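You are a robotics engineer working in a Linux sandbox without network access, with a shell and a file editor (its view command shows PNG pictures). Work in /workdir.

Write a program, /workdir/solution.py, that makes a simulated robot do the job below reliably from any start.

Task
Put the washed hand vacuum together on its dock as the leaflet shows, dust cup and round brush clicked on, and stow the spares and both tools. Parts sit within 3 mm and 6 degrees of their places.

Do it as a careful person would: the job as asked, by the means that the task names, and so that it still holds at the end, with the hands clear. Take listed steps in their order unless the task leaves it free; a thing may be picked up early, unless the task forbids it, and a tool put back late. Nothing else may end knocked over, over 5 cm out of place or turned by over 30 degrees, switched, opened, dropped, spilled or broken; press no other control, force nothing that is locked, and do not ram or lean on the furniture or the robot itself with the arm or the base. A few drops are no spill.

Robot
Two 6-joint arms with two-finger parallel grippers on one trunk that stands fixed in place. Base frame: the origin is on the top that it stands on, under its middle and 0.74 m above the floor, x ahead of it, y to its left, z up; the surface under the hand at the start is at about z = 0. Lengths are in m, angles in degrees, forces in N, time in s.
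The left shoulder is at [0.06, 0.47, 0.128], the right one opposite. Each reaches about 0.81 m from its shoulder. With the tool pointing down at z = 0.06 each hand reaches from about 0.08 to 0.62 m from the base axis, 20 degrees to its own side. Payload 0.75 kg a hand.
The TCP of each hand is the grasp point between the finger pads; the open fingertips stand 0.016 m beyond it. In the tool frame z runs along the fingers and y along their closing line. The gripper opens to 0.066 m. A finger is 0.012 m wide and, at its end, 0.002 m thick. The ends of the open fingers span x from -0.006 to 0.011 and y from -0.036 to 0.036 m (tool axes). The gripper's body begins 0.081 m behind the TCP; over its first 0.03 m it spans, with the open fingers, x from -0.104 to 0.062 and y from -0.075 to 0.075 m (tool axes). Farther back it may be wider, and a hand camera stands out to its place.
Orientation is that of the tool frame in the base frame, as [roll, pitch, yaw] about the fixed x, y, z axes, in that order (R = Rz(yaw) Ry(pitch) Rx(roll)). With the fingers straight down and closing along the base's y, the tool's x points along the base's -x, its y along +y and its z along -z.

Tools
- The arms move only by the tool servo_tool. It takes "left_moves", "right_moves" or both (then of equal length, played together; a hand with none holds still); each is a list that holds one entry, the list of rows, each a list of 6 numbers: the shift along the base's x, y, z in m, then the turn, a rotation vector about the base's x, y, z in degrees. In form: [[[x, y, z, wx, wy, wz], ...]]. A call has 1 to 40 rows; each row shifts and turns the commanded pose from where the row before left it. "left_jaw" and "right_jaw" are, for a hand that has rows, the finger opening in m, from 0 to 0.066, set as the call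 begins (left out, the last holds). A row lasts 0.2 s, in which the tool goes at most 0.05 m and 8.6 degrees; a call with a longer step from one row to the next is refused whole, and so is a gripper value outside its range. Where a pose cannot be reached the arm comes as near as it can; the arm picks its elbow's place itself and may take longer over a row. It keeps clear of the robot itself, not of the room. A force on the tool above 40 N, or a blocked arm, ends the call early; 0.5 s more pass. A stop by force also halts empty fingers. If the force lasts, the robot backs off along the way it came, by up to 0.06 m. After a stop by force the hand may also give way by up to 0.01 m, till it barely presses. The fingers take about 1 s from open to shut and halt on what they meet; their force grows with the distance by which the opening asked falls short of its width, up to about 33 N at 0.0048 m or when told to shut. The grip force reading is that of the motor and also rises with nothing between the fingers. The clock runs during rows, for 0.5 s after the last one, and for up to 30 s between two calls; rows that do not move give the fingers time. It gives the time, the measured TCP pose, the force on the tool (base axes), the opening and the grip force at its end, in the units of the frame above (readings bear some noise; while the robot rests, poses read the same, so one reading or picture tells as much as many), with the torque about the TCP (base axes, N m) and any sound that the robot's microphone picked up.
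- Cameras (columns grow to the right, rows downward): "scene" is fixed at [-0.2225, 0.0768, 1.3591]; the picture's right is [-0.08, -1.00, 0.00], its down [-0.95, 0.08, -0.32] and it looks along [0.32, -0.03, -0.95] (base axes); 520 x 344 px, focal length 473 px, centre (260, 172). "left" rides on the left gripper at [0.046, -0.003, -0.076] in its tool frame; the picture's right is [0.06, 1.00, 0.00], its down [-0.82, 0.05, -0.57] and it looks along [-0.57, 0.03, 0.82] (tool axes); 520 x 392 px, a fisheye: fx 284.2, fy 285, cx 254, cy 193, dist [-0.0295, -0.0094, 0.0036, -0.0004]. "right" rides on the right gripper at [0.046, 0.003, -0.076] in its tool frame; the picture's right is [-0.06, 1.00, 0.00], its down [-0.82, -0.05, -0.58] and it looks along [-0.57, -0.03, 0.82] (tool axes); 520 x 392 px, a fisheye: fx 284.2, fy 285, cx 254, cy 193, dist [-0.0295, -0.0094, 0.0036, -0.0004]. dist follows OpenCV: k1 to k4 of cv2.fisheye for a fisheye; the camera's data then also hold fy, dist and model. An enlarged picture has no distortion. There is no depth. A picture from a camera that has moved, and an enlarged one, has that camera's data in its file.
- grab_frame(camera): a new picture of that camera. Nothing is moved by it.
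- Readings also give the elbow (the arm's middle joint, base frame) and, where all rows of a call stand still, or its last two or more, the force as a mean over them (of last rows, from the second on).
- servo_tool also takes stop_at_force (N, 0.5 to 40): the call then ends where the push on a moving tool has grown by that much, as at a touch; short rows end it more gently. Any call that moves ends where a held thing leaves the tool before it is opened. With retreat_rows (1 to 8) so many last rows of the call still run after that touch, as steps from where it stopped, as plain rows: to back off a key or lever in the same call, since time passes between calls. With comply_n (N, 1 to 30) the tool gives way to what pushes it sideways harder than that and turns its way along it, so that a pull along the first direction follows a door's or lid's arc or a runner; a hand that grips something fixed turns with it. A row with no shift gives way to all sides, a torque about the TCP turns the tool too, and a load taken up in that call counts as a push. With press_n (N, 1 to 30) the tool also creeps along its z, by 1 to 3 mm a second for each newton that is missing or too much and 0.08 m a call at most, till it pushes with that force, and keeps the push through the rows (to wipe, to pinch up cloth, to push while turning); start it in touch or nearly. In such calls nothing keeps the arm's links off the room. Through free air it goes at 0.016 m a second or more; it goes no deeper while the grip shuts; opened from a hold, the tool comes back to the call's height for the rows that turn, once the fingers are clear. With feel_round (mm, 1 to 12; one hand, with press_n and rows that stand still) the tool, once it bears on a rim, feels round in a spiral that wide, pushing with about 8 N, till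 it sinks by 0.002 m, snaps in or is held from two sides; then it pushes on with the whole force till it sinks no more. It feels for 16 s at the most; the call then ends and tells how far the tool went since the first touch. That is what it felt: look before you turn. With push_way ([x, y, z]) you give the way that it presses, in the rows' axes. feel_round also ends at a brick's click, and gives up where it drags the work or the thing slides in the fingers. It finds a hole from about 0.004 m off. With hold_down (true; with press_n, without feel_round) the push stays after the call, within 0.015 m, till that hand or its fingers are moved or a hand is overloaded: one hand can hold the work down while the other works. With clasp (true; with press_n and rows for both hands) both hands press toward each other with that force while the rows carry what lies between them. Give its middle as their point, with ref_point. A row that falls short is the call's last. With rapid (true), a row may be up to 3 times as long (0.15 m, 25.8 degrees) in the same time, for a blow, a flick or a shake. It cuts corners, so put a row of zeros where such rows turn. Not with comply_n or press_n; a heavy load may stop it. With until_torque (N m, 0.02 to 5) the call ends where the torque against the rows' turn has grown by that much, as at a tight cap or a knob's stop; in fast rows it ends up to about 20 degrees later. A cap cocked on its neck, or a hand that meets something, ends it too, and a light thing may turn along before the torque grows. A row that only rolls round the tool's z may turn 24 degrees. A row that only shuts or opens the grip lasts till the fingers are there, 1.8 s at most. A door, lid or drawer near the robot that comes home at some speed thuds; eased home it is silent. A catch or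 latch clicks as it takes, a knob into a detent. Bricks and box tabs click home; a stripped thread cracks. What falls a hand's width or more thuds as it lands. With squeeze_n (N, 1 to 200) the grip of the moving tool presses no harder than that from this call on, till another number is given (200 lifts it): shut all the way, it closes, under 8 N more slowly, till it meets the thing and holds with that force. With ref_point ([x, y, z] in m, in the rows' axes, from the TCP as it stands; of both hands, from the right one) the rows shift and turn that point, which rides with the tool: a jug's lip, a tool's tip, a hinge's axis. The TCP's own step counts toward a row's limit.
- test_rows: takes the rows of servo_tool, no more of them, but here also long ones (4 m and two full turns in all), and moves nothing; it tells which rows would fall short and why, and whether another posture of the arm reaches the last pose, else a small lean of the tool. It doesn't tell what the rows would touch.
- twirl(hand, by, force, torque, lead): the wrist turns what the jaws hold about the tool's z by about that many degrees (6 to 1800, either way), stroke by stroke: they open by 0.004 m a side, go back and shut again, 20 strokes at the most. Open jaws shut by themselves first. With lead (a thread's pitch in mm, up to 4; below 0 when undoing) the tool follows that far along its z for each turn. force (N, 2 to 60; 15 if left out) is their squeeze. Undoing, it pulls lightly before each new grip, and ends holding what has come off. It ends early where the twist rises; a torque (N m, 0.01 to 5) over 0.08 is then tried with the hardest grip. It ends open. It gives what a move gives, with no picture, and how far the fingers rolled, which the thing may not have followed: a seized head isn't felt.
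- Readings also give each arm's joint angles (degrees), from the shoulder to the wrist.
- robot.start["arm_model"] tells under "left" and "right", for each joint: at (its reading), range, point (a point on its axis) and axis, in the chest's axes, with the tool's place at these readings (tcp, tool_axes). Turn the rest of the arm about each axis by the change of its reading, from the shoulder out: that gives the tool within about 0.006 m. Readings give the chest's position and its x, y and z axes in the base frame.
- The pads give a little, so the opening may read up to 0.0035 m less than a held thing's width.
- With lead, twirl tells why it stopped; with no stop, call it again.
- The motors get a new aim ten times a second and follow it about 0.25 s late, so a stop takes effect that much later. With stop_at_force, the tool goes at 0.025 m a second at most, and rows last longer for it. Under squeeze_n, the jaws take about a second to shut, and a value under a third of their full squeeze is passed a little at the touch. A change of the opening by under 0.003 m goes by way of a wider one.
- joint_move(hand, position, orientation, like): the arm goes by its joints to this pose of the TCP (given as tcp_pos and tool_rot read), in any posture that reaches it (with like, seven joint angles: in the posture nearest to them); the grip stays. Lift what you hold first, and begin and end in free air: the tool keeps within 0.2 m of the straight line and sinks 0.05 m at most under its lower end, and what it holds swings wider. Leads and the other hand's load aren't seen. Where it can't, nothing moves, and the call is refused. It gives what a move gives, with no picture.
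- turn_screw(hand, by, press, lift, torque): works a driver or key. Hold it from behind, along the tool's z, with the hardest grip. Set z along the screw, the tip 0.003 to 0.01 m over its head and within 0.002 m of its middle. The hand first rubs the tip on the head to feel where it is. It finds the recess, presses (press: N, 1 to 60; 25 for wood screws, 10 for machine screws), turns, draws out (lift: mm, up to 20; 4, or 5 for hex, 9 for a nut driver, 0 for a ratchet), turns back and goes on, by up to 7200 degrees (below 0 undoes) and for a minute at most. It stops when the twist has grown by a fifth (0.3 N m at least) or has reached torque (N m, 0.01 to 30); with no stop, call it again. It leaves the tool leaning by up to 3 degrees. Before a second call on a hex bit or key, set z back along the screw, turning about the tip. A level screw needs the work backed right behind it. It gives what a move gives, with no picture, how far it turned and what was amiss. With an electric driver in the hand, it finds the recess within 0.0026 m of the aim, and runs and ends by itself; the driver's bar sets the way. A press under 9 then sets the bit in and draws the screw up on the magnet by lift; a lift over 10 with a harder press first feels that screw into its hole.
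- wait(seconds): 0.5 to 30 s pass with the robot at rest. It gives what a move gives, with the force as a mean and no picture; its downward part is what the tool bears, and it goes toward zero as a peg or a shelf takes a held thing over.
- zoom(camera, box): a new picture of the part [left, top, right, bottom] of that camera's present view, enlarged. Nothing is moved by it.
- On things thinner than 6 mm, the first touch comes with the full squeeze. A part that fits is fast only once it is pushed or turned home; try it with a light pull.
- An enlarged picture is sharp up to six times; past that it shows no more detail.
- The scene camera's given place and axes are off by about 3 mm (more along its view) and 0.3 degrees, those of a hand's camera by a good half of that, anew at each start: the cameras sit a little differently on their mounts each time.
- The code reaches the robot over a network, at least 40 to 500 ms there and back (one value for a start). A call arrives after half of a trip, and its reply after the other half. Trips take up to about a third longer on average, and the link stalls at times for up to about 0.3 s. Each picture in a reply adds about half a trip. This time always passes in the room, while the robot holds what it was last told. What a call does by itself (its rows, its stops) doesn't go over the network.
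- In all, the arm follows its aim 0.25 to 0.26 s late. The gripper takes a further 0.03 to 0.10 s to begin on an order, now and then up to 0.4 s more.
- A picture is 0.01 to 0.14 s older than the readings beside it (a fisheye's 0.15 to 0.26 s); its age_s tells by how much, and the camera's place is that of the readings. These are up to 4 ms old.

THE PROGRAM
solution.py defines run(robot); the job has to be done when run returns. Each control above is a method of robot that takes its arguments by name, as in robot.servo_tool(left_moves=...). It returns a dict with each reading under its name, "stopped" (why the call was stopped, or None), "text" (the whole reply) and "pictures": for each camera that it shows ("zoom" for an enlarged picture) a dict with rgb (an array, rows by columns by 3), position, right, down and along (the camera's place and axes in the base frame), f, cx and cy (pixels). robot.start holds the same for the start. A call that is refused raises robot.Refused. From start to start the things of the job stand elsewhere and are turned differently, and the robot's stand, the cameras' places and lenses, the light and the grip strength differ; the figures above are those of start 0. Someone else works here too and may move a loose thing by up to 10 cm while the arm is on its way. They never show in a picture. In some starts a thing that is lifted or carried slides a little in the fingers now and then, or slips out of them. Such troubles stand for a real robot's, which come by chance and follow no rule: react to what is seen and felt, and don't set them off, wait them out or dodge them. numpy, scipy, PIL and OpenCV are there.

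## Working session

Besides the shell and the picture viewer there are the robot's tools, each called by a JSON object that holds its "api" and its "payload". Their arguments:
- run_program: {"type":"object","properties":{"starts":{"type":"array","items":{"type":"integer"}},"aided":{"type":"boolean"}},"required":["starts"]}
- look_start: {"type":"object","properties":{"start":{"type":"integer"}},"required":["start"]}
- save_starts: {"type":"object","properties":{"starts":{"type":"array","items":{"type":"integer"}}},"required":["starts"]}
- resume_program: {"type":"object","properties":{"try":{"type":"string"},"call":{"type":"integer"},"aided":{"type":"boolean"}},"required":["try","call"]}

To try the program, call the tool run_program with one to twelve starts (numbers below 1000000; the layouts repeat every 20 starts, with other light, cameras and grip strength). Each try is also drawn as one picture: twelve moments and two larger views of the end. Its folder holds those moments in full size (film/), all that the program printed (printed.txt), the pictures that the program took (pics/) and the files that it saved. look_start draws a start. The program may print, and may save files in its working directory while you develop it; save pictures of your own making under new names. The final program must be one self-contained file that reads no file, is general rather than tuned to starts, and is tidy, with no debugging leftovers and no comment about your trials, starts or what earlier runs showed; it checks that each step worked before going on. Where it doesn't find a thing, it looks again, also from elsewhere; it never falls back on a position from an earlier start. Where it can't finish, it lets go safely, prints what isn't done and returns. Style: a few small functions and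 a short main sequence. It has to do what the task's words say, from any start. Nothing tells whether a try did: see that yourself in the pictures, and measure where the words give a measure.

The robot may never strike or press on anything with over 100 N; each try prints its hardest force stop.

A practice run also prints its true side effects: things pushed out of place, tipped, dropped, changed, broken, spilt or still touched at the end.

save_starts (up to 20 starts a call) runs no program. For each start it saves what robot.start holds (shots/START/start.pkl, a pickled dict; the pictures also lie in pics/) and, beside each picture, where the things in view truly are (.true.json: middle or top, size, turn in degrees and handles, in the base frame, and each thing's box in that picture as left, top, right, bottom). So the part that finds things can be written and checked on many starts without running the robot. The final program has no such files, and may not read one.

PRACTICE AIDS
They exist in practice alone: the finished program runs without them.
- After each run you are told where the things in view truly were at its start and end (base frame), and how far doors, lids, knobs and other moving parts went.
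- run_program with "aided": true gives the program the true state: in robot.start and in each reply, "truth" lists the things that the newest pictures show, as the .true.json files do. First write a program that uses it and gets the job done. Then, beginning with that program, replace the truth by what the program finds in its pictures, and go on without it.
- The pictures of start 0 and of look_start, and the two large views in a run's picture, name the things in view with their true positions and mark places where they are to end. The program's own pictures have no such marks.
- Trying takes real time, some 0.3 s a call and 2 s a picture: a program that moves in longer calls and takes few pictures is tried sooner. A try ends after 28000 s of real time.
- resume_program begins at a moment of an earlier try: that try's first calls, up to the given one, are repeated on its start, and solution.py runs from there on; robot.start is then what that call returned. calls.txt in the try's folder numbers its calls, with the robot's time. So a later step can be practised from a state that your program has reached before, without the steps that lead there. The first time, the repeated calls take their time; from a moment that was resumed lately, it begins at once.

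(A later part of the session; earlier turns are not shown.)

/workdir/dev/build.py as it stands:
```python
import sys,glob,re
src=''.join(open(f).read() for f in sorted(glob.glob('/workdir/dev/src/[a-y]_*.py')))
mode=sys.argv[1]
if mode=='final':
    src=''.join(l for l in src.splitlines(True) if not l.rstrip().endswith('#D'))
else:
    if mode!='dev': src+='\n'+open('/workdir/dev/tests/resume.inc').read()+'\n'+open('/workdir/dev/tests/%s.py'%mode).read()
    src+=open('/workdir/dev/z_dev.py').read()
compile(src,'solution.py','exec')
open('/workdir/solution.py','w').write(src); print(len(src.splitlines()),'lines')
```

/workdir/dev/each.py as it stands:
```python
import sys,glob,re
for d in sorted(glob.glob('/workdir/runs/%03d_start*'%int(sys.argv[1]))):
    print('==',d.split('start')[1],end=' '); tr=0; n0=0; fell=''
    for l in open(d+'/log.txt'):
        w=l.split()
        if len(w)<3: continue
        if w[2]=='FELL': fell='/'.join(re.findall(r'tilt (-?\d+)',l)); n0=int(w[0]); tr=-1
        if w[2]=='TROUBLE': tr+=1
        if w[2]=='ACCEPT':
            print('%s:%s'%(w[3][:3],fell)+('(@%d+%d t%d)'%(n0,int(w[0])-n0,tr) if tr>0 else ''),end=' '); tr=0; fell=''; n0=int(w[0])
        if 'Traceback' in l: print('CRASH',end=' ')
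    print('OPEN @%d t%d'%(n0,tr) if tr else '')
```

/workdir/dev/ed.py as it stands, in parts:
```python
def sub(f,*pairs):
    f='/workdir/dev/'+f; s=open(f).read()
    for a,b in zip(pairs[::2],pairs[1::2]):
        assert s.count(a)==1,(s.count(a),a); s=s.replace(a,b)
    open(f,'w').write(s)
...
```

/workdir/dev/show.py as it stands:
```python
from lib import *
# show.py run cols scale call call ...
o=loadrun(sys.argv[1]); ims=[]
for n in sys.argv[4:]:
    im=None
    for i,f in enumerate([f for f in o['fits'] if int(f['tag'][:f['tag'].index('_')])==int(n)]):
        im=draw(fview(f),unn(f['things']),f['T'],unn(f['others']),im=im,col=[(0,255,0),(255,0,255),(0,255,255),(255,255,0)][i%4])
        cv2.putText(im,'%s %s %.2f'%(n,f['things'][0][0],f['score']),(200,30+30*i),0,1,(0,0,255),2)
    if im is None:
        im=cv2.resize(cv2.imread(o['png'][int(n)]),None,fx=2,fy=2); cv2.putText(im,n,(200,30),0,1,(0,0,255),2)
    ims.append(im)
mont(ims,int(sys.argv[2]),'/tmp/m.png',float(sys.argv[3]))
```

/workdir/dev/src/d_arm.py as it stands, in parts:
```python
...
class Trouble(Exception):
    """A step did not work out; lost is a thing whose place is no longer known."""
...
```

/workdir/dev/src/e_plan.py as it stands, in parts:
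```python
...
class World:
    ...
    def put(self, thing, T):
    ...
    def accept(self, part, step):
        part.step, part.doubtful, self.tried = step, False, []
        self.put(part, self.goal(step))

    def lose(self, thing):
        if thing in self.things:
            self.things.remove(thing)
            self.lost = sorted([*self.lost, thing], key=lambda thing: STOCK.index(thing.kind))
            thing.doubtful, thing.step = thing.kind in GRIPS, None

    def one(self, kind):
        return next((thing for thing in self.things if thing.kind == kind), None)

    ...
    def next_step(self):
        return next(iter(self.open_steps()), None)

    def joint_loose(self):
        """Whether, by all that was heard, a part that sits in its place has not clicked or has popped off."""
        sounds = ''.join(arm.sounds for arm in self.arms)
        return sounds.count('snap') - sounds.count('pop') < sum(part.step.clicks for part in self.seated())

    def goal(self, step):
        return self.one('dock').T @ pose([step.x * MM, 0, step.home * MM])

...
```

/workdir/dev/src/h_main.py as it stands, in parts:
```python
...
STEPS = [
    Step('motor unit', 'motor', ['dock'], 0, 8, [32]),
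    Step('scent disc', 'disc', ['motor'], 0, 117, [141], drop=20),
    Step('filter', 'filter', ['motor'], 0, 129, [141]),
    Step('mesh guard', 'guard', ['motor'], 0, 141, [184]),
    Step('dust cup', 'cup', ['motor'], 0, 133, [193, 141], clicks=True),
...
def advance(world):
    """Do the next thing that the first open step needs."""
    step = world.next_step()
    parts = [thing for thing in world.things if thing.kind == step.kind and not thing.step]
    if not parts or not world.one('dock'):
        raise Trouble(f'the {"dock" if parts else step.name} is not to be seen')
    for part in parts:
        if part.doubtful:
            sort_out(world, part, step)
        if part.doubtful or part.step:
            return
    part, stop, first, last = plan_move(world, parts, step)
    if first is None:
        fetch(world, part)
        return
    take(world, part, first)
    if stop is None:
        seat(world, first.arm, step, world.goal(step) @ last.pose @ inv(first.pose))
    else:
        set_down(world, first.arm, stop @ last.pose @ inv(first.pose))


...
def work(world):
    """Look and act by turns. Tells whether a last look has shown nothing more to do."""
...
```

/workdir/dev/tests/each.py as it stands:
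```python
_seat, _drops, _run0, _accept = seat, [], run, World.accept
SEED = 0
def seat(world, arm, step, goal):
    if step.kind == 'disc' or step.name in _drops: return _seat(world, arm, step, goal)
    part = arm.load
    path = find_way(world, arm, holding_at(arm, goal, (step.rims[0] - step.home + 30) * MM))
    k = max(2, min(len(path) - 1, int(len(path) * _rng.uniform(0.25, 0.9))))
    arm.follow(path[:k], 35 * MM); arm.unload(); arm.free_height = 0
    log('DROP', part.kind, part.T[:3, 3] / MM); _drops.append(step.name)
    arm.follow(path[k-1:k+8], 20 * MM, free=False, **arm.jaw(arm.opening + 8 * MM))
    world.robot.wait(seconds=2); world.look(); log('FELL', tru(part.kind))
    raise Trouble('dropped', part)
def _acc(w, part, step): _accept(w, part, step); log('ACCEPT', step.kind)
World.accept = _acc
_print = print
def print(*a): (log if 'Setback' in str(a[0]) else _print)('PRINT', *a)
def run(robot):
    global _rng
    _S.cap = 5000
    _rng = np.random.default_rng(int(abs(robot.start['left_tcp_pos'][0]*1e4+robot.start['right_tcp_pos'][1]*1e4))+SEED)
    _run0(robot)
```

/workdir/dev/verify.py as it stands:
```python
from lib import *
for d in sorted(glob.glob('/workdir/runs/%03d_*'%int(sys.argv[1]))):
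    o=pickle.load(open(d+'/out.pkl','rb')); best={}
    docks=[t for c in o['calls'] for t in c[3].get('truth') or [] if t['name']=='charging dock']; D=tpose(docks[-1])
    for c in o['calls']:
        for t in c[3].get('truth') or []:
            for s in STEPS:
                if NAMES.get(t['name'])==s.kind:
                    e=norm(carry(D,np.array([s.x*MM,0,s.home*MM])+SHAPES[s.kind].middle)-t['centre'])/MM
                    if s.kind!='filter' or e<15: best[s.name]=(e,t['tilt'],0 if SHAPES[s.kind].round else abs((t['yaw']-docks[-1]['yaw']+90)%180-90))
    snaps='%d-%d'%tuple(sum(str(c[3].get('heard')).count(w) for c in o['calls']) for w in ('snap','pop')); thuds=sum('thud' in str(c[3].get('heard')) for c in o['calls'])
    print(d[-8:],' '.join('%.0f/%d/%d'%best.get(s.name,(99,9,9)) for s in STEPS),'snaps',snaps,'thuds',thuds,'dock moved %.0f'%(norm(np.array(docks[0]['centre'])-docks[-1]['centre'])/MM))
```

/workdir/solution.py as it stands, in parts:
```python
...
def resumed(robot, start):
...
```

```bash
cd /workdir/dev; python3 each.py 49; python3 verify.py 49
```

```text
== 221 mot:87 dis: fil:0/90 gua:90 cup:90(@519+152 t1) bru:180 bat:90(@902+231 t3) fil:90 cre:97 uph:0 
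== 222 mot:87(@33+293 t1) dis: fil:0/90 CRASH OPEN @542 t6
== 223 mot:87 dis: fil:90/0 gua:90 cup:90 bru:109 bat:0 fil:0 cre:97 uph:99 
== 224 mot:87 dis: fil:0/90 gua:0(@361+272 t4) cup:128 bru:79 bat:90 fil:0 cre:97(@1391+160 t1) CRASH 
== 225 mot:0 dis: fil:90 CRASH 
== 226 mot:14 dis: fil:180/0 gua:88(@532+361 t6) cup:90 bru:81 bat:0 fil:90 cre:97 CRASH 
== 227 mot:87 dis: fil:0/90(@237+155 t3) gua:90 fil:90(@612+68 t1) gua: cup: bru:79(@1098+195 t1) bat:90(@1359+196 t1) fil:90 CRASH OPEN @1804 t1
== 228 mot:87 dis: fil:90/0 gua:88 CRASH OPEN @613 t5
== 230 mot:87(@36+345 t1) dis: fil:90/90 CRASH 
== 231 mot:0 dis: fil:90/0 gua:88 cup:90 bru:79 bat:90 fil:42 cre:92 uph:0 
== 232 mot:87 dis: fil:0/90 gua:90 cup:90 bru:0 bat:0 fil:90 cre:97 uph:0 
== 233 mot:0 dis: fil:0/90 gua:90 cup:52 bru:180 bat:90 fil:90 cre:0 uph:0 
start221 1/0/0 1/0/0 1/0/0 1/0/0 2/0/0 2/0/0 1/0/0 1/0/0 1/0/0 1/0/1 snaps 2-0 thuds 5 dock moved 0
start222 1/0/0 1/0/0 1/0/0 1024/90/0 387/0/0 403/0/0 134/0/68 99/9/9 239/0/19 111/0/87 snaps 0-0 thuds 3 dock moved 1
start223 1/0/0 0/0/0 1/0/0 1/0/0 1/0/0 1/0/0 1/0/0 1/0/0 1/0/1 1/0/0 snaps 2-0 thuds 5 dock moved 0
start224 1/0/0 2/1/0 1/0/0 1/0/0 1/0/0 1/0/0 1/0/0 1/0/0 0/0/1 175/1/89 snaps 2-0 thuds 4 dock moved 0
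start225 1/0/0 1/0/0 1/0/0 124/5/0 317/0/0 439/180/0 264/0/83 99/9/9 101/0/84 185/0/85 snaps 0-0 thuds 2 dock moved 0
start226 1/0/0 1/0/0 2/0/0 1/0/0 1/0/0 1/0/0 1/0/0 1/0/0 1/0/1 223/0/52 snaps 2-0 thuds 4 dock moved 0
start227 1/0/0 2/0/0 0/0/0 1/0/0 1/0/0 1/0/0 1/0/0 2/0/0 231/0/46 100/0/79 snaps 2-0 thuds 4 dock moved 0
start228 0/0/0 1/0/0 1/0/0 1/0/0 2/0/0 287/81/0 407/0/70 99/9/9 248/0/2 236/0/17 snaps 0-0 thuds 2 dock moved 0
start230 1/0/0 0/0/0 1/0/0 199/0/0 386/0/0 422/0/0 298/0/61 99/9/9 265/0/1 192/0/8 snaps 0-0 thuds 1 dock moved 0
start231 1/0/0 1/0/0 1/0/0 1/0/0 1/0/0 1/0/0 1/0/1 1/0/0 1/0/0 2/0/1 snaps 2-0 thuds 5 dock moved 0
start232 1/0/0 1/0/0 1/0/0 1/0/0 2/0/0 2/0/0 1/0/0 1/0/0 0/0/0 1/0/0 snaps 2-0 thuds 4 dock moved 0
start233 1/0/0 1/0/0 0/0/0 1/0/0 1/0/0 1/0/0 0/0/0 1/0/0 1/0/0 1/0/0 snaps 2-0 thuds 4 dock moved 0
```

```bash
cd /workdir/dev; ./lg 49:228 580 1200 "TROUBLE|SOUND|=====|STOPPED|fetch|END|FELL|DROP|ACCEPT|press_home" | head -50; echo; ./lg 49:230 0 1200 "TROUBLE|SOUND|=====|STOPPED|fetch|END|FELL|DROP|ACCEPT|press_home" | head -50
```

```text
582 END [0.37 -0.67 -0.3 -0.5 0.1 179.9] True guard xyz [425, -54, 167] yaw 86.0 tilt 0 foot 141
582 ACCEPT guard
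593 ===== cup 3.08 right 0.02 40.00
610 DROP cup [425.67 -54.37 264.8]
613 FELL cup xyz [425, -53, 187] yaw 87.0 tilt 0 foot 134
613 TROUBLE dropped
731 TROUBLE the dust cup is not to be seen
800 TROUBLE the cup is not where it seemed to be
916 TROUBLE the dust cup is not to be seen
1035 TROUBLE the dust cup is not to be seen
1149 TROUBLE the dust cup is not to be seen

18 ===== motor 0.00 left 0.05 10.00
33 DROP motor [310.15 311.57 69.3]
36 FELL motor xyz [222, 358, 26] yaw -130.0 tilt 87 foot -11
36 TROUBLE dropped
99 TROUBLE the motor is out of reach
162 fetch motor 56.97 12.26 left 0.0 0.0 135.0 49.77
248 fetch motor 4.86 1.49 right 0.0 0.0 50.0 36.66
334 ===== motor 0.46 right 0.05 20.00
381 END [1.2 -0.72 -0.84 -0.7 0.1 105.5] True motor xyz [317, 60, 75] yaw -129.0 tilt 0 foot 8
381 ACCEPT motor
454 ===== disc 0.17 left 0.03 0.00
492 END [0. 0. 0. -0.02 -0.02 105.] True disc xyz [316, 60, 123] yaw -130.0 tilt 0 foot 117
493 END [0.17 0.85 -0.6 0.2 0.2 105.0] True disc xyz [316, 60, 123] yaw -130.0 tilt 0 foot 117
493 ACCEPT disc
567 ===== filter 0.23 left 0.03 20.00
583 DROP filter [371.04 143.44 129.1]
584 SOUND heard thud
586 FELL filter xyz [425, 110, 15] yaw -122.0 tilt 90 foot -6 | filter xyz [177, 682, 15] yaw -29.0 tilt 90 foot -1
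586 TROUBLE dropped
669 fetch filter 35.41 2.96 left 0.0 0.0 100.0 9.71
777 fetch filter 5.25 1.66 left 0.0 0.0 50.0 39.94
887 ===== filter 0.51 left 0.03 10.00
929 END [0.74 1.26 -0.3 0.2 0.0 136.3] True filter xyz [318, 59, 156] yaw -129.0 tilt 0 foot 129 | filter xyz [177, 682, 15] yaw -29.0 tilt 90 foot -1
929 ACCEPT filter
```

```bash
cd /workdir/dev; ./lg 49:228 613 920 "FIND|TROUBLE|END" | cut -c1-110; ./lg 49:228 613 650 "appraise cup" | cut -c1-100 | awk '!s[$1]++'
```

```text
613 TROUBLE dropped
629 FIND cup 621_scene [0.0, 0.56, 0.23, 0.38] [423.51 -50.4 197.7] 9.0 -91.2 cup xyz [425, -53, 187] yaw 87.0
637 FIND cup 632_right [0.0, 0.0, -0.06, 0.48] [433.85 -39.5 91.6] 163.0 -133.0 cup xyz [425, -53, 187] yaw 87
651 FIND cup 642_scene [0.0, 0.35, 0.22, 0.39] [495.65 -90.9 51.4] 19.8 165.7 cup xyz [425, -53, 187] yaw 87.0
651 FIND cup 641_left [0.0, 0.0, 0.0, 0.0] cup xyz [425, -53, 187] yaw 87.0 tilt 0 foot 134
662 FIND cup 654_scene [0.0, 0.0, 0.25, 0.37] [495.84 -91. 50.9] 19.9 165.1 cup xyz [425, -53, 187] yaw 87.0 t
668 FIND cup 653_left [0.0, 0.0, 0.0, 0.11] [543.95 -217.2 46.3] 54.6 140.3 cup xyz [425, -53, 187] yaw 87.0 t
679 FIND cup 671_scene [0.0, 0.6, 0.67, 0.39] [276.34 504.1 26.7] 91.7 -16.3 cup xyz [425, -53, 187] yaw 87.0 
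679 FIND cup 670_left [0.0, 0.0, 0.0, 0.0] cup xyz [425, -53, 187] yaw 87.0 tilt 0 foot 134
689 FIND cup 683_scene [0.0, 0.0, 0.26, 0.39] [494.65 -90.1 54.0] 19.9 161.0 cup xyz [425, -53, 187] yaw 87.0 
694 FIND cup 682_right [0.0, 0.0, 0.0, 0.24] [391.56 -120.9 114.0] 49.5 -115.9 cup xyz [425, -53, 187] yaw 87.
705 FIND cup 697_scene [0.0, 0.55, 0.34, 0.48] [422.42 -49.9 200.3] 10.3 -93.1 cup xyz [425, -53, 187] yaw 87.
710 FIND cup 696_right [0.0, 0.54, 0.12, 0.3] [417.41 -60.42 190.0] 5.1 -87.0 cup xyz [425, -53, 187] yaw 87.0
720 FIND cup 713_scene [0.0, 0.0, 0.25, 0.38] [494.47 -90.1 54.5] 19.8 161.2 cup xyz [425, -53, 187] yaw 87.0 
720 FIND cup 712_right [0.0, 0.0, 0.0, 0.0] cup xyz [425, -53, 187] yaw 87.0 tilt 0 foot 134
730 FIND cup 722_scene [0.0, 0.4, 0.26, 0.41] [495.04 -90.4 53.2] 19.6 161.6 cup xyz [425, -53, 187] yaw 87.0 
731 TROUBLE the dust cup is not to be seen
746 FIND cup 738_scene [0.0, 0.0, 0.23, 0.38] [494.94 -90.5 53.2] 19.7 162.8 cup xyz [425, -53, 187] yaw 87.0 
753 FIND cup 748_right [0.0, 0.0, -0.03, 0.47] [433.85 -39.0 91.7] 163.0 -132.7 cup xyz [425, -53, 187] yaw 87
766 FIND cup 757_scene [0.0, 0.49, 0.23, 0.39] [422.34 -49.9 208.3] 6.6 -94.5 cup xyz [425, -53, 187] yaw 87.0
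766 FIND cup 756_left [0.0, 0.0, 0.0, 0.0] cup xyz [425, -53, 187] yaw 87.0 tilt 0 foot 134
776 FIND cup 769_scene [0.0, 0.0, 0.25, 0.38] [495.54 -90.9 51.5] 19.8 165.9 cup xyz [425, -53, 187] yaw 87.0 
782 FIND cup 768_left [0.0, 0.0, -0.0, 0.13] [540.06 -209.1 47.2] 54.1 143.5 cup xyz [425, -53, 187] yaw 87.0 
789 FIND cup 785_scene [0.0, 0.0, 0.75] [272.91 503.0 26.8] 91.7 -22.1 cup xyz [425, -53, 187] yaw 87.0 tilt 0
796 FIND cup 796_left [0.0, 0.0, 0.0, 0.0] cup xyz [425, -53, 187] yaw 87.0 tilt 0 foot 134
799 FIND cup 799_left [0.0, 0.0, 0.0, 0.0] cup xyz [425, -53, 187] yaw 87.0 tilt 0 foot 134
800 TROUBLE the cup is not where it seemed to be
815 FIND cup 808_scene [0.0, 0.55, 0.26, 0.4] [423.83 -50.59 196.8] 8.6 -92.9 cup xyz [425, -53, 187] yaw 87.0
823 FIND cup 817_right [0.0, 0.0, -0.12, 0.3] [506.31 87.75 40.0] 114.4 -117.6 cup xyz [425, -53, 187] yaw 87.
835 FIND cup 827_scene [0.0, 0.57, 0.26, 0.47] [423.44 -50.3 197.7] 8.6 -92.5 cup xyz [425, -53, 187] yaw 87.0
835 FIND cup 826_left [0.0, 0.0, 0.0, 0.0] cup xyz [425, -53, 187] yaw 87.0 tilt 0 foot 134
845 FIND cup 838_scene [0.0, 0.0, 0.25, 0.39] [495.56 -90.8 51.7] 19.8 164.6 cup xyz [425, -53, 187] yaw 87.0 
851 FIND cup 837_left [0.0, 0.0, 0.09, 0.15] [539.16 -213.7 46.3] 55.3 143.1 cup xyz [425, -53, 187] yaw 87.0 
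862 FIND cup 854_scene [0.0, 0.38, 0.39, 0.39] [279.93 485.5 52.5] 177.8 -178.9 cup xyz [425, -53, 187] yaw 87
862 FIND cup 853_left [0.0, 0.0, 0.0, 0.0] cup xyz [425, -53, 187] yaw 87.0 tilt 0 foot 134
872 FIND cup 866_scene [0.0, 0.0, 0.24, 0.39] [494.9 -90.37 53.3] 19.9 160.6 cup xyz [425, -53, 187] yaw 87.0 
876 FIND cup 865_right [0.0, 0.0, 0.0, 0.27] [392.18 -119.7 113.7] 48.9 -115.8 cup xyz [425, -53, 187] yaw 87.
887 FIND cup 879_scene [0.0, 0.0, 0.32, 0.37] [496.23 -90.8 51.1] 19.4 163.5 cup xyz [425, -53, 187] yaw 87.0 
896 FIND cup 878_right [0.0, 0.55, 0.25, 0.53] [415.29 -59.9 190.9] 4.7 -86.4 cup xyz [425, -53, 187] yaw 87.0
906 FIND cup 899_scene [0.0, 0.0, 0.24, 0.39] [495.76 -90.9 51.1] 19.9 165.5 cup xyz [425, -53, 187] yaw 87.0 
906 FIND cup 898_right [0.0, 0.0, 0.0, 0.0] cup xyz [425, -53, 187] yaw 87.0 tilt 0 foot 134
915 FIND cup 908_scene [0.0, 0.55, 0.25, 0.39] [423.43 -50.3 197.5] 8.1 -91.6 cup xyz [425, -53, 187] yaw 87.0
916 TROUBLE the dust cup is not to be seen
622 appraise cup [0.56] [311] 0.33 1.0 [423.5 -50.4 197.7] 9.0 155.49
623 appraise cup [0.49] [316] 0.26 1.0 [422.5 -50.0 207.9] 6.6 156.05
624 appraise cup [0.23] [231] -0.03 0.7 [515.2 -101.4 27.1] 91.9 127.02
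625 appraise cup [0.44] [74] 0.07 0.1 [433.5 -55.3 84.1] 178.2 -40.13
626 appraise cup [0.32] [281] 0.12 0.5 [480.5 -82.6 72.7] 145.9 151.57
627 appraise cup [0.14] [202] -0.39 0.6 [497.3 -103. 52.4] 30.2 136.13
628 appraise cup [0.22] [184] -0.18 0.6 [497.2 -101.8 52.1] 27.0 143.92
629 appraise cup [0.32] [286] 0.16 0.4 [477.7 -77.9 75.9] 143.1 151.32
633 appraise cup [0.15] [95] 0.02 0.4 [435.4 -74.6 59.2] 90.5 -107.11
634 appraise cup [0.13] [1] 0.33 0.2 [436. -52. 89.8] 15.0 165.00
635 appraise cup [0.18] [90] -0.08 0.2 [466.0 -36.1 60.6] 119.3 -88.35
636 appraise cup [0.09] [1] 0.23 0.1 [444. -44. 89.8] 15.0 135.00
637 appraise cup [0.22] [251] 0.00 0.7 [520.3 102.2 53.0] 118.3 92.77
644 appraise cup [0.35] [347] 0.05 0.9 [439.5 -63.2 222.5] 5.5 -79.46
645 appraise cup [0.22] [237] 0.00 0.7 [515.8 -101.1 27.1] 91.8 126.50
646 appraise cup [0.52] [184] 0.27 0.2 [454.5 -67.7 84.6] 179.7 105.09
648 appraise cup [0.26] [230] -0.05 0.3 [497.8 -92.6 45.8] 16.1 156.01
649 appraise cup [0.3] [281] 0.10 0.51 [480.3 -82.6 73.1] 145.6 151.36
650 appraise cup [0.33] [230] 0.01 0.3 [497.0 -94.1 44.3] 16.6 161.64
```

```bash
cd /workdir/runs; grep -h -B1 "check cup True" 04[59]_*/log.txt | grep appraise | sed -E 's/ +/ /g' | awk '{print $5,$7}' | tr '\n' ' '; echo; cd ../dev; cat t_find.py; grep -n "^def " lib.py; python3 show.py 49:228 3 0.5 622 632 633
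```

```text
[0.68] 0.52 [0.62] 0.43 [0.61] 0.27 [0.74] 0.61 [0.58] -0.20 [0.56] 0.42 [0.71] 0.48 [0.69] 0.37 [0.73] 0.61 [0.69] 0.44 [0.47] -0.12 [0.72] 0.44 [0.73] 0.46 [0.72] 0.46 [0.73] 0.46 [0.75] 0.59 [0.74] 0.59 [0.76] 0.61 [0.54] -0.14 [0.54] -0.14 [0.54] -0.13 [0.54] -0.16 [0.69] 0.29 [0.68] 0.25 [0.7] 0.30 [0.67] 0.23 [0.69] 0.52 [0.67] 0.47 [0.68] 0.49 [0.68] 0.51 [0.68] 0.52 [0.74] 0.65 [0.74] 0.66 [0.74] 0.65 [0.76] 0.55 [0.75] 0.53 [0.69] 0.57 [0.69] 0.57 [0.69] 0.57 [0.69] 0.58 
from mos import *
import lib,time
np.set_printoptions(precision=0,suppress=True)
LOG=[]
lib.log=lambda *a: LOG.append(a)
View.tag=None
tag=sys.argv[1]
for r in sys.argv[2:] or RUNS:
    m=Mosaic(r,'before'); w=World(m)
    for a in w.arms: a.read(m.servo)
    lib.park_both=lambda w:None; lib.outlooks=lambda w:[(w.look,w.look(),CLEAR)]
    for tg in ['before']+['before','after']*(tag=='after'):
        m=w.robot=Mosaic(r,tg); t0=time.time(); LOG.clear(); print(r,tg,end=' ')
        for a in w.arms: a.read(m.servo)
        survey(w)
        for a in LOG:
            if a[0]=='check': print(a[1][:3],'%.2f/%.1f'%(a[3],a[5]),end=' ')
            if a[0]=='FIND': print('|',a[1][:3],*a[3],end=' ')
        for t in w.things:
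            tr=[x for x in m.truth if NAMES[x['name']]==t.kind]
            if not tr or t.kind=='leaflet': continue
            x=min(tr,key=lambda x:norm(t.middle-x['centre'])); e=norm(t.middle-x['centre'])/MM; le=abs(lean_of(t.T)/DEG-x['tilt'])
            ye=0 if t.shape.round or x['tilt']>10 else abs((yaw_of(t.T)/DEG-x['yaw']+90)%(360 if t.kind=='dock' else 180)-90)
            if e>15 or le>6 or ye>5: print('BAD %s(%d,%d,%d)'%(t.kind,e,le,ye),end=' ')
        print('lost',[t.kind for t in w.lost],'t %.0f z %d'%(time.time()-t0,m.count))
    pickle.dump([(t.kind,t.T,t.doubtful) for t in w.things],open('/tmp/w_%s.pkl'%r,'wb'))
6:def tpose(t): return pose([t['centre'][0],t['centre'][1],t['foot_top_z'][0]],[0,0,t['yaw']*DEG])
7:def draw(view,things,T,others=(),k=2,im=None,col=(0,255,0),crop=None):
16:def log(*a): pass
19:def truth_things(tr):
24:def all_truth(st):
29:def shp(n): return SHAPES[n] if n in SHAPES else globals()[n]
30:def unn(L): return [(shp(n),T) for n,T in L]
31:def rundir(r):
33:def loadrun(r):
39:def fview(f):
43:def dd(A,B): return step_between(A,B)/[MM,MM,MM,DEG,DEG,DEG]
44:def sd(C): return np.sqrt(abs(C.diagonal()))/[MM,MM,MM,DEG,DEG,DEG]
45:def tru(k): return ''
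```

View /tmp/m.png

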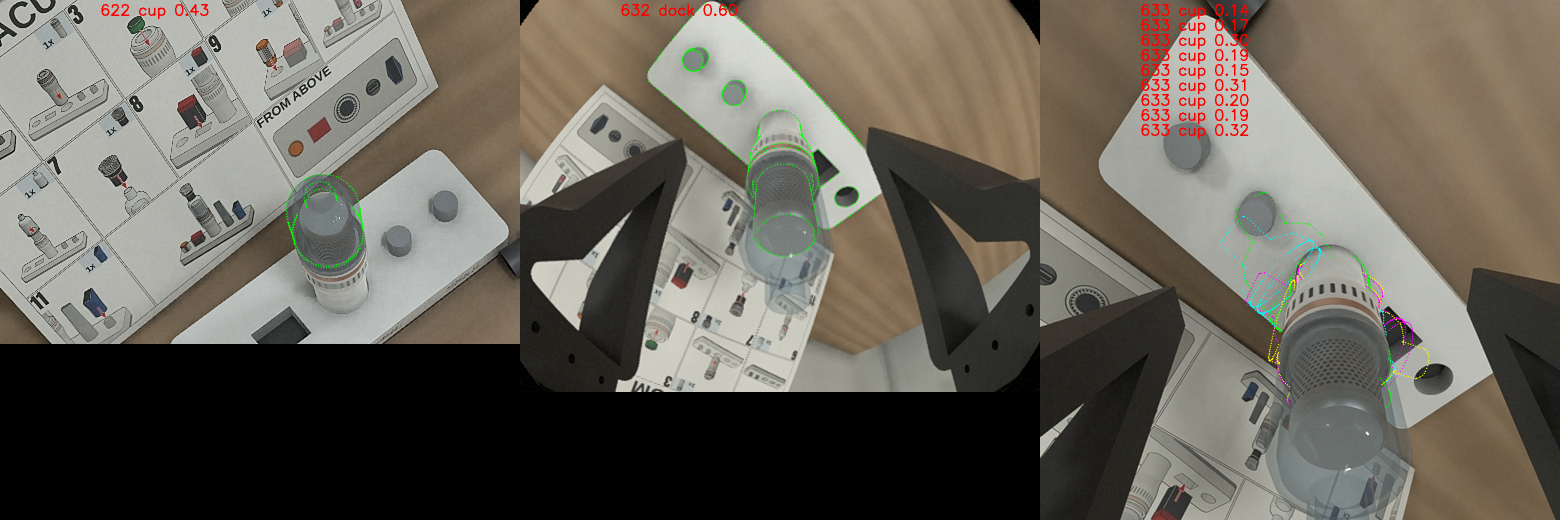

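```bash
cd /workdir/dev; cat > _q.py <<'E'
from ed import *
sub('src/h_main.py','''    """Do the next thing that the first open step needs."""
    step = world.next_step()
    parts = [thing for thing in world.things if thing.kind == step.kind and not thing.step]
    if not parts or not world.one('dock'):
        raise Trouble(f'the {"dock" if parts else step.name} is not to be seen')
''','''    """Do the next thing that the first open step needs. A part seen nowhere else is sought at its seat."""
    if not world.one('dock'):
        raise Trouble('the dock is not to be seen')
    step = world.next_step()
    parts = [thing for thing in world.things if thing.kind == step.kind and not thing.step]
    if not parts:
        parts = [next(thing for thing in world.lost if thing.kind == step.kind)]
        world.put(parts[0], world.goal(step))
''')
E
python3 _q.py; P="TROUBLE|SOUND|=====|STOPPED|fetch|END|FELL|DROP|ACCEPT|press_home|lifted|closed"; ./lg 49:224 350 640 "$P" | cut -c1-130; echo; ./lg 49:226 520 900 "$P"| cut -c1-130; echo; ./lg 49:222 530 1200 "$P"| cut -c1-130
```

```text
355 closed 37.00 [-0.22 0.5 0.4 -0. -0.2 -0.2] [-3.2 -1.1 9.8]
357 lifted 37.00 [0.12 -0.1 0.1 0.1 0.0 -0.1] guard xyz [222, 273, 66] yaw 77.0 tilt 0 foot 40
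358 DROP guard [321.84 78.79 241.7]
359 SOUND heard thud
361 FELL guard xyz [319, 86, 58] yaw 11.0 tilt 0 foot 32
361 TROUBLE dropped
390 fetch guard 3.23 1.31 left 0.0 0.0 40.0 18.71
395 TROUBLE the guard is not where it was
425 fetch guard 2.96 2.07 right 0.0 0.0 20.0 48.00
429 TROUBLE the guard is not where it was
458 fetch guard 6.51 3.73 left 0.0 0.0 60.0 31.81
465 TROUBLE the guard is not where it was
494 fetch guard 4.28 3.39 right 0.0 0.0 20.0 37.94
497 TROUBLE the guard is not where it was
538 fetch guard 1.98 1.18 left 0.0 0.0 20.0 20.62
548 closed 37.90 [-1.13 0.4 -1.6 -0.0 0.0 0.1] [-2. 1.6 3.5]
550 lifted 37.90 [-1.44 -0.0 -1.5 -0.1 -0.2 0.1] guard xyz [319, 86, 98] yaw 11.0 tilt 0 foot 72
585 ===== guard 1.19 left 0.04 20.00
595 closed 37.80 [0.1 -0.22 0.4 -0.1 0.0 0.0] [-2.7 6.3 1.5]
597 lifted 37.80 [-1.01 -0.0 -0.2 -0.0 0. 0.3] guard xyz [236, 62, 66] yaw -5.0 tilt 0 foot 40
633 END [0.8 0.66 -0.3 0.45 -0.2 -60.3] True guard xyz [353, 25, 167] yaw 23.0 tilt 0 foot 141
633 ACCEPT guard

526 closed 37.80 [-0.79 0.3 -1.0 -0.1 0.2 -0.1] [0.6 -0.2 5.6]
528 lifted 37.80 [-0.63 -0.6 -0.9 -0.3 -0.1 -0.0] guard xyz [251, 169, 67] yaw -54.0 tilt 0 foot 41
529 DROP guard [323.69 109.75 166.8]
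530 SOUND heard thud
532 FELL guard xyz [306, 75, 19] yaw 2.0 tilt 88 foot -7
532 TROUBLE dropped
559 fetch guard 2.47 1.21 left 0.0 0.0 20.0 19.73
566 TROUBLE the guard is not where it was
595 fetch guard 33.94 2.39 left 0.0 0.0 90.0 15.54
606 closed 45.50 [0.33 -0.5 1.4 -0.2 0.0 -0.2] [1.7 -3.2 0.1]
607 TROUBLE the fingers missed the guard
627 fetch guard 37.57 6.01 left 0.0 0.0 90.0 15.02
636 closed 45.80 [1.31 1.6 -0.4 0.2 -0.2 0.0] [0.3 -0.4 4.8]
637 TROUBLE the fingers missed the guard
657 fetch guard 41.19 9.63 left 0.0 0.0 90.0 15.10
666 closed 45.80 [0.3 1.23 -1.4 0.2 0.2 -0.1] [-1.8 -1. 6.4]
667 TROUBLE the fingers missed the guard
688 fetch guard 34.46 3.19 left 0.0 0.0 90.0 14.83
697 closed 45.80 [0.31 0.6 -1.7 -0.1 -0.0 -0.3] [0.2 -2.5 7.3]
698 TROUBLE the fingers missed the guard
719 fetch guard 37.40 6.13 left 0.0 0.0 90.0 14.84
728 closed 45.80 [-0.1 1.05 -1.9 -0. 0.1 0.1] [0.4 -2.2 5.5]
729 TROUBLE the fingers missed the guard
750 fetch guard 40.68 9.64 left 0.0 0.0 90.0 0.41
760 closed 46.20 [1.27 -0.5 -0.0 -0.2 0.0 -0.0] [-3.5 4.8 0.6]
762 lifted 46.20 [-4.5 0.39 7.1 -1.7 0.2 2.0] guard xyz [300, 103, 62] yaw 38.0 tilt 97 foot 35
796 fetch guard 5.84 2.29 right 0.0 0.0 50.0 40.11
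810 closed 35.30 [1.07 0.2 -0.0 0.0 -0.0 0.0] [-0.2 -5. 2.]
812 lifted 35.30 [0.73 0.0 -1.2 0.0 -0.1 0.1] guard xyz [138, -121, 60] yaw -55.0 tilt 90 foot 35
842 ===== guard 2.62 right 0.04 40.00
852 closed 36.70 [0.58 -1.4 -0.9 -0.4 0.0 0.1] [-1. 1. 4.]
854 lifted 36.70 [0.39 0.0 -1.1 -0.2 -0.0 0.1] guard xyz [136, -123, 66] yaw 20.0 tilt 0 foot 40
893 END [1.04 -1.11 -0.4 -1.2 -0.1 165.1] True guard xyz [385, 50, 167] yaw 85.0 tilt 0 foot 141
893 ACCEPT guard

542 END [1.45 1.13 -0.3 0.2 -0.0 0.3] True filter xyz [352, 112, 156] yaw 159.0 tilt 0 foot 129 | filter xyz [229, -136, 28] yaw 9
542 ACCEPT filter
576 TROUBLE the guard is not where it seemed to be
665 TROUBLE the guard is not where it seemed to be
737 TROUBLE the guard is not where it seemed to be
894 TROUBLE the mesh guard is not to be seen
982 TROUBLE the guard is not where it seemed to be
1123 TROUBLE the guard is not where it seemed to be
```

```bash
cd /workdir/dev; cat > tests/cupseat.py <<'E'
def run(robot):
    world = resumed(robot, 228)
    world.accept(world.one('motor'), STEPS[0]); world.accept(world.one('guard'), STEPS[3])
    for i in (1, 2): world.accept(next(t for t in world.lost if t.kind == STEPS[i].kind), STEPS[i])
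    world.lose(world.one('cup'))
    del STEPS[6:]
    print(work(world), world.joint_loose())
E
python3 build.py cupseat
```

```text
1992 lines
```

{"api": "save_starts", "payload": {"starts": [228]}}

```text
shots/228: start.pkl, pics/000_scene.true.json, pics/000_right.true.json, pics/000_left.true.json
```

{"api": "resume_program", "payload": {"try": "049_start228", "call": 612, "aided": true}}

```text
start 228: the program ran to its end; ended at 799 s after 2 calls; force stops 0; side effects: none; picture: runs/051_start228/film.png
truly, at the start (base frame, m): charging dock middle [0.425, -0.053, 0.026], turned -90.0 degrees; motor unit middle [0.169, 0.091, 0.067], turned -46.0 degrees; scent disc middle [0.401, 0.264, 0.006], turned -60.0 degrees; pleated filter middle [0.557, 0.302, 0.028], turned -68.0 degrees; mesh guard middle [0.088, -0.127, 0.026], turned 123.0 degrees; spare battery middle [0.14, -0.278, 0.031], turned 20.0 degrees; pleated filter middle [0.29, 0.178, 0.028], turned -108.0 degrees; crevice tool middle [0.398, -0.362, 0.058], turned -92.0 degrees; upholstery tool middle [0.335, -0.385, 0.03], turned 73.0 degrees; dust cup middle [0.213, 0.2, 0.053], turned 114.0 degrees; round dusting brush middle [0.286, -0.119, 0.028], turned 48.0 degrees; leaflet middle [0.621, -0.036, 0.133], turned -87.0 degrees
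truly, at the end (base frame, m): charging dock middle [0.425, -0.053, 0.026], turned -90.0 degrees; motor unit middle [0.425, -0.053, 0.075], turned -49.0 degrees; scent disc middle [0.425, -0.052, 0.123], turned 24.0 degrees; mesh guard middle [0.424, -0.053, 0.167], turned 86.0 degrees; spare battery middle [0.14, -0.278, 0.031], turned 20.0 degrees; pleated filter middle [0.29, 0.178, 0.028], turned -108.0 degrees; crevice tool middle [0.398, -0.362, 0.058], turned -92.0 degrees; upholstery tool middle [0.335, -0.385, 0.03], turned 73.0 degrees; dust cup middle [0.425, -0.053, 0.187], turned 87.0 degrees; round dusting brush middle [0.352, -0.212, 0.019], turned 177.0 degrees; leaflet middle [0.621, -0.036, 0.133], turned -87.0 degrees
Traceback (most recent call last):
  File "solution.py", line 1985, in run
    try: _run(_Proxy(robot))
         ~~~~^^^^^^^^^^^^^^^
  File "solution.py", line 1935, in run
    for i in (1, 2): world.accept(next(t for t in world.lost if t.kind == STEPS[i].kind), STEPS[i])
                                  ~~~~^^^^^^^^^^^^^^^^^^^^^^^^^^^^^^^^^^^^^^^^^^^^^^^^^^
StopIteration

calls 2 sim 799 real 1 cpu 1
```

```bash
cd /workdir/dev; r=$(ls ../runs | tail -1 | cut -c1-3); ./lg $((10#$r)):228 0 900 "TROUBLE|SOUND|=====|STOPPED|fetch|END|press_home|watch|closed" | cut -c1-130
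```

```text
(no output)
```

```bash
cd /workdir/dev; sed -i 's/for t in world.lost if/for t in world.lost + world.things if/' tests/cupseat.py; python3 build.py cupseat
```

```text
1992 lines
```

{"api": "resume_program", "payload": {"try": "049_start228", "call": 612, "aided": true}}

```text
start 228: the program ran to its end; ended at 1306 s after 308 calls; force stops 0; side effects: none; picture: runs/052_start228/film.png
truly, at the start (base frame, m): charging dock middle [0.425, -0.053, 0.026], turned -90.0 degrees; motor unit middle [0.169, 0.091, 0.067], turned -46.0 degrees; scent disc middle [0.401, 0.264, 0.006], turned -60.0 degrees; pleated filter middle [0.557, 0.302, 0.028], turned -68.0 degrees; mesh guard middle [0.088, -0.127, 0.026], turned 123.0 degrees; spare battery middle [0.14, -0.278, 0.031], turned 20.0 degrees; pleated filter middle [0.29, 0.178, 0.028], turned -108.0 degrees; crevice tool middle [0.398, -0.362, 0.058], turned -92.0 degrees; upholstery tool middle [0.335, -0.385, 0.03], turned 73.0 degrees; dust cup middle [0.213, 0.2, 0.053], turned 114.0 degrees; round dusting brush middle [0.286, -0.119, 0.028], turned 48.0 degrees; leaflet middle [0.621, -0.036, 0.133], turned -87.0 degrees
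truly, at the end (base frame, m): charging dock middle [0.425, -0.053, 0.026], turned -90.0 degrees; motor unit middle [0.425, -0.053, 0.075], turned -49.0 degrees; mesh guard middle [0.424, -0.053, 0.167], turned 86.0 degrees; spare battery middle [0.14, -0.278, 0.031], turned 20.0 degrees; pleated filter middle [0.29, 0.178, 0.028], turned -108.0 degrees; crevice tool middle [0.398, -0.362, 0.058], turned -92.0 degrees; upholstery tool middle [0.335, -0.385, 0.03], turned 73.0 degrees; dust cup middle [0.425, -0.053, 0.186], turned 88.0 degrees; round dusting brush middle [0.425, -0.053, 0.247], turned -132.0 degrees
Setback: the cup is not where it seemed to be.
Setback: a joint is loose.
True False
calls 308 sim 1305 real 663 cpu 248
```

```bash
cd /workdir/dev; r=$(ls ../runs | tail -1 | cut -c1-3); ./lg $((10#$r)):228 0 900 "TROUBLE|SOUND|=====|STOPPED|fetch|END|press_home|closed" | cut -c1-130
```

```text
69 TROUBLE the cup is not where it seemed to be
170 END [0.25 0.08 1.5 0.0 0.0 0.2] True cup xyz [425, -53, 187] yaw 87.0 tilt 0 foot 134
178 press_home cup 0.09 right 40.00
190 closed 51.80 [0.54 0.3 -0.2 0.1 -0.2 -0.5] [-2.5 -2.6 0.1]
191 SOUND heard snap
208 fetch brush 4.28 1.82 right 0.0 0.0 60.0 20.46
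222 closed 41.50 [0.69 1. 0.2 0.1 -0.2 0.1] [-0.8 -1.3 1.2]
252 ===== brush 3.08 left 0.04 50.00
265 closed 42.00 [-0.52 -0.1 -0.4 -0.0 0.0 -0.1] [0.4 -5.2 0.7]
296 SOUND heard snap
```

```bash
cd /workdir/dev; python3 build.py final; cp ../solution.py /tmp/final_ctx10a.py; awk 'length>120 {print FILENAME": "FNR": "$0}' ../solution.py; python3 -m pyflakes ../solution.py 2>&1 | head; python3 build.py dev
```

```text
1888 lines
../solution.py: 1774:         for point, yaw in product(free_spots(world, part, part.shape.radius), [0] if part.shape.round else range(0, 180, 45)):
python3.13: No module named pyflakes
1971 lines
```

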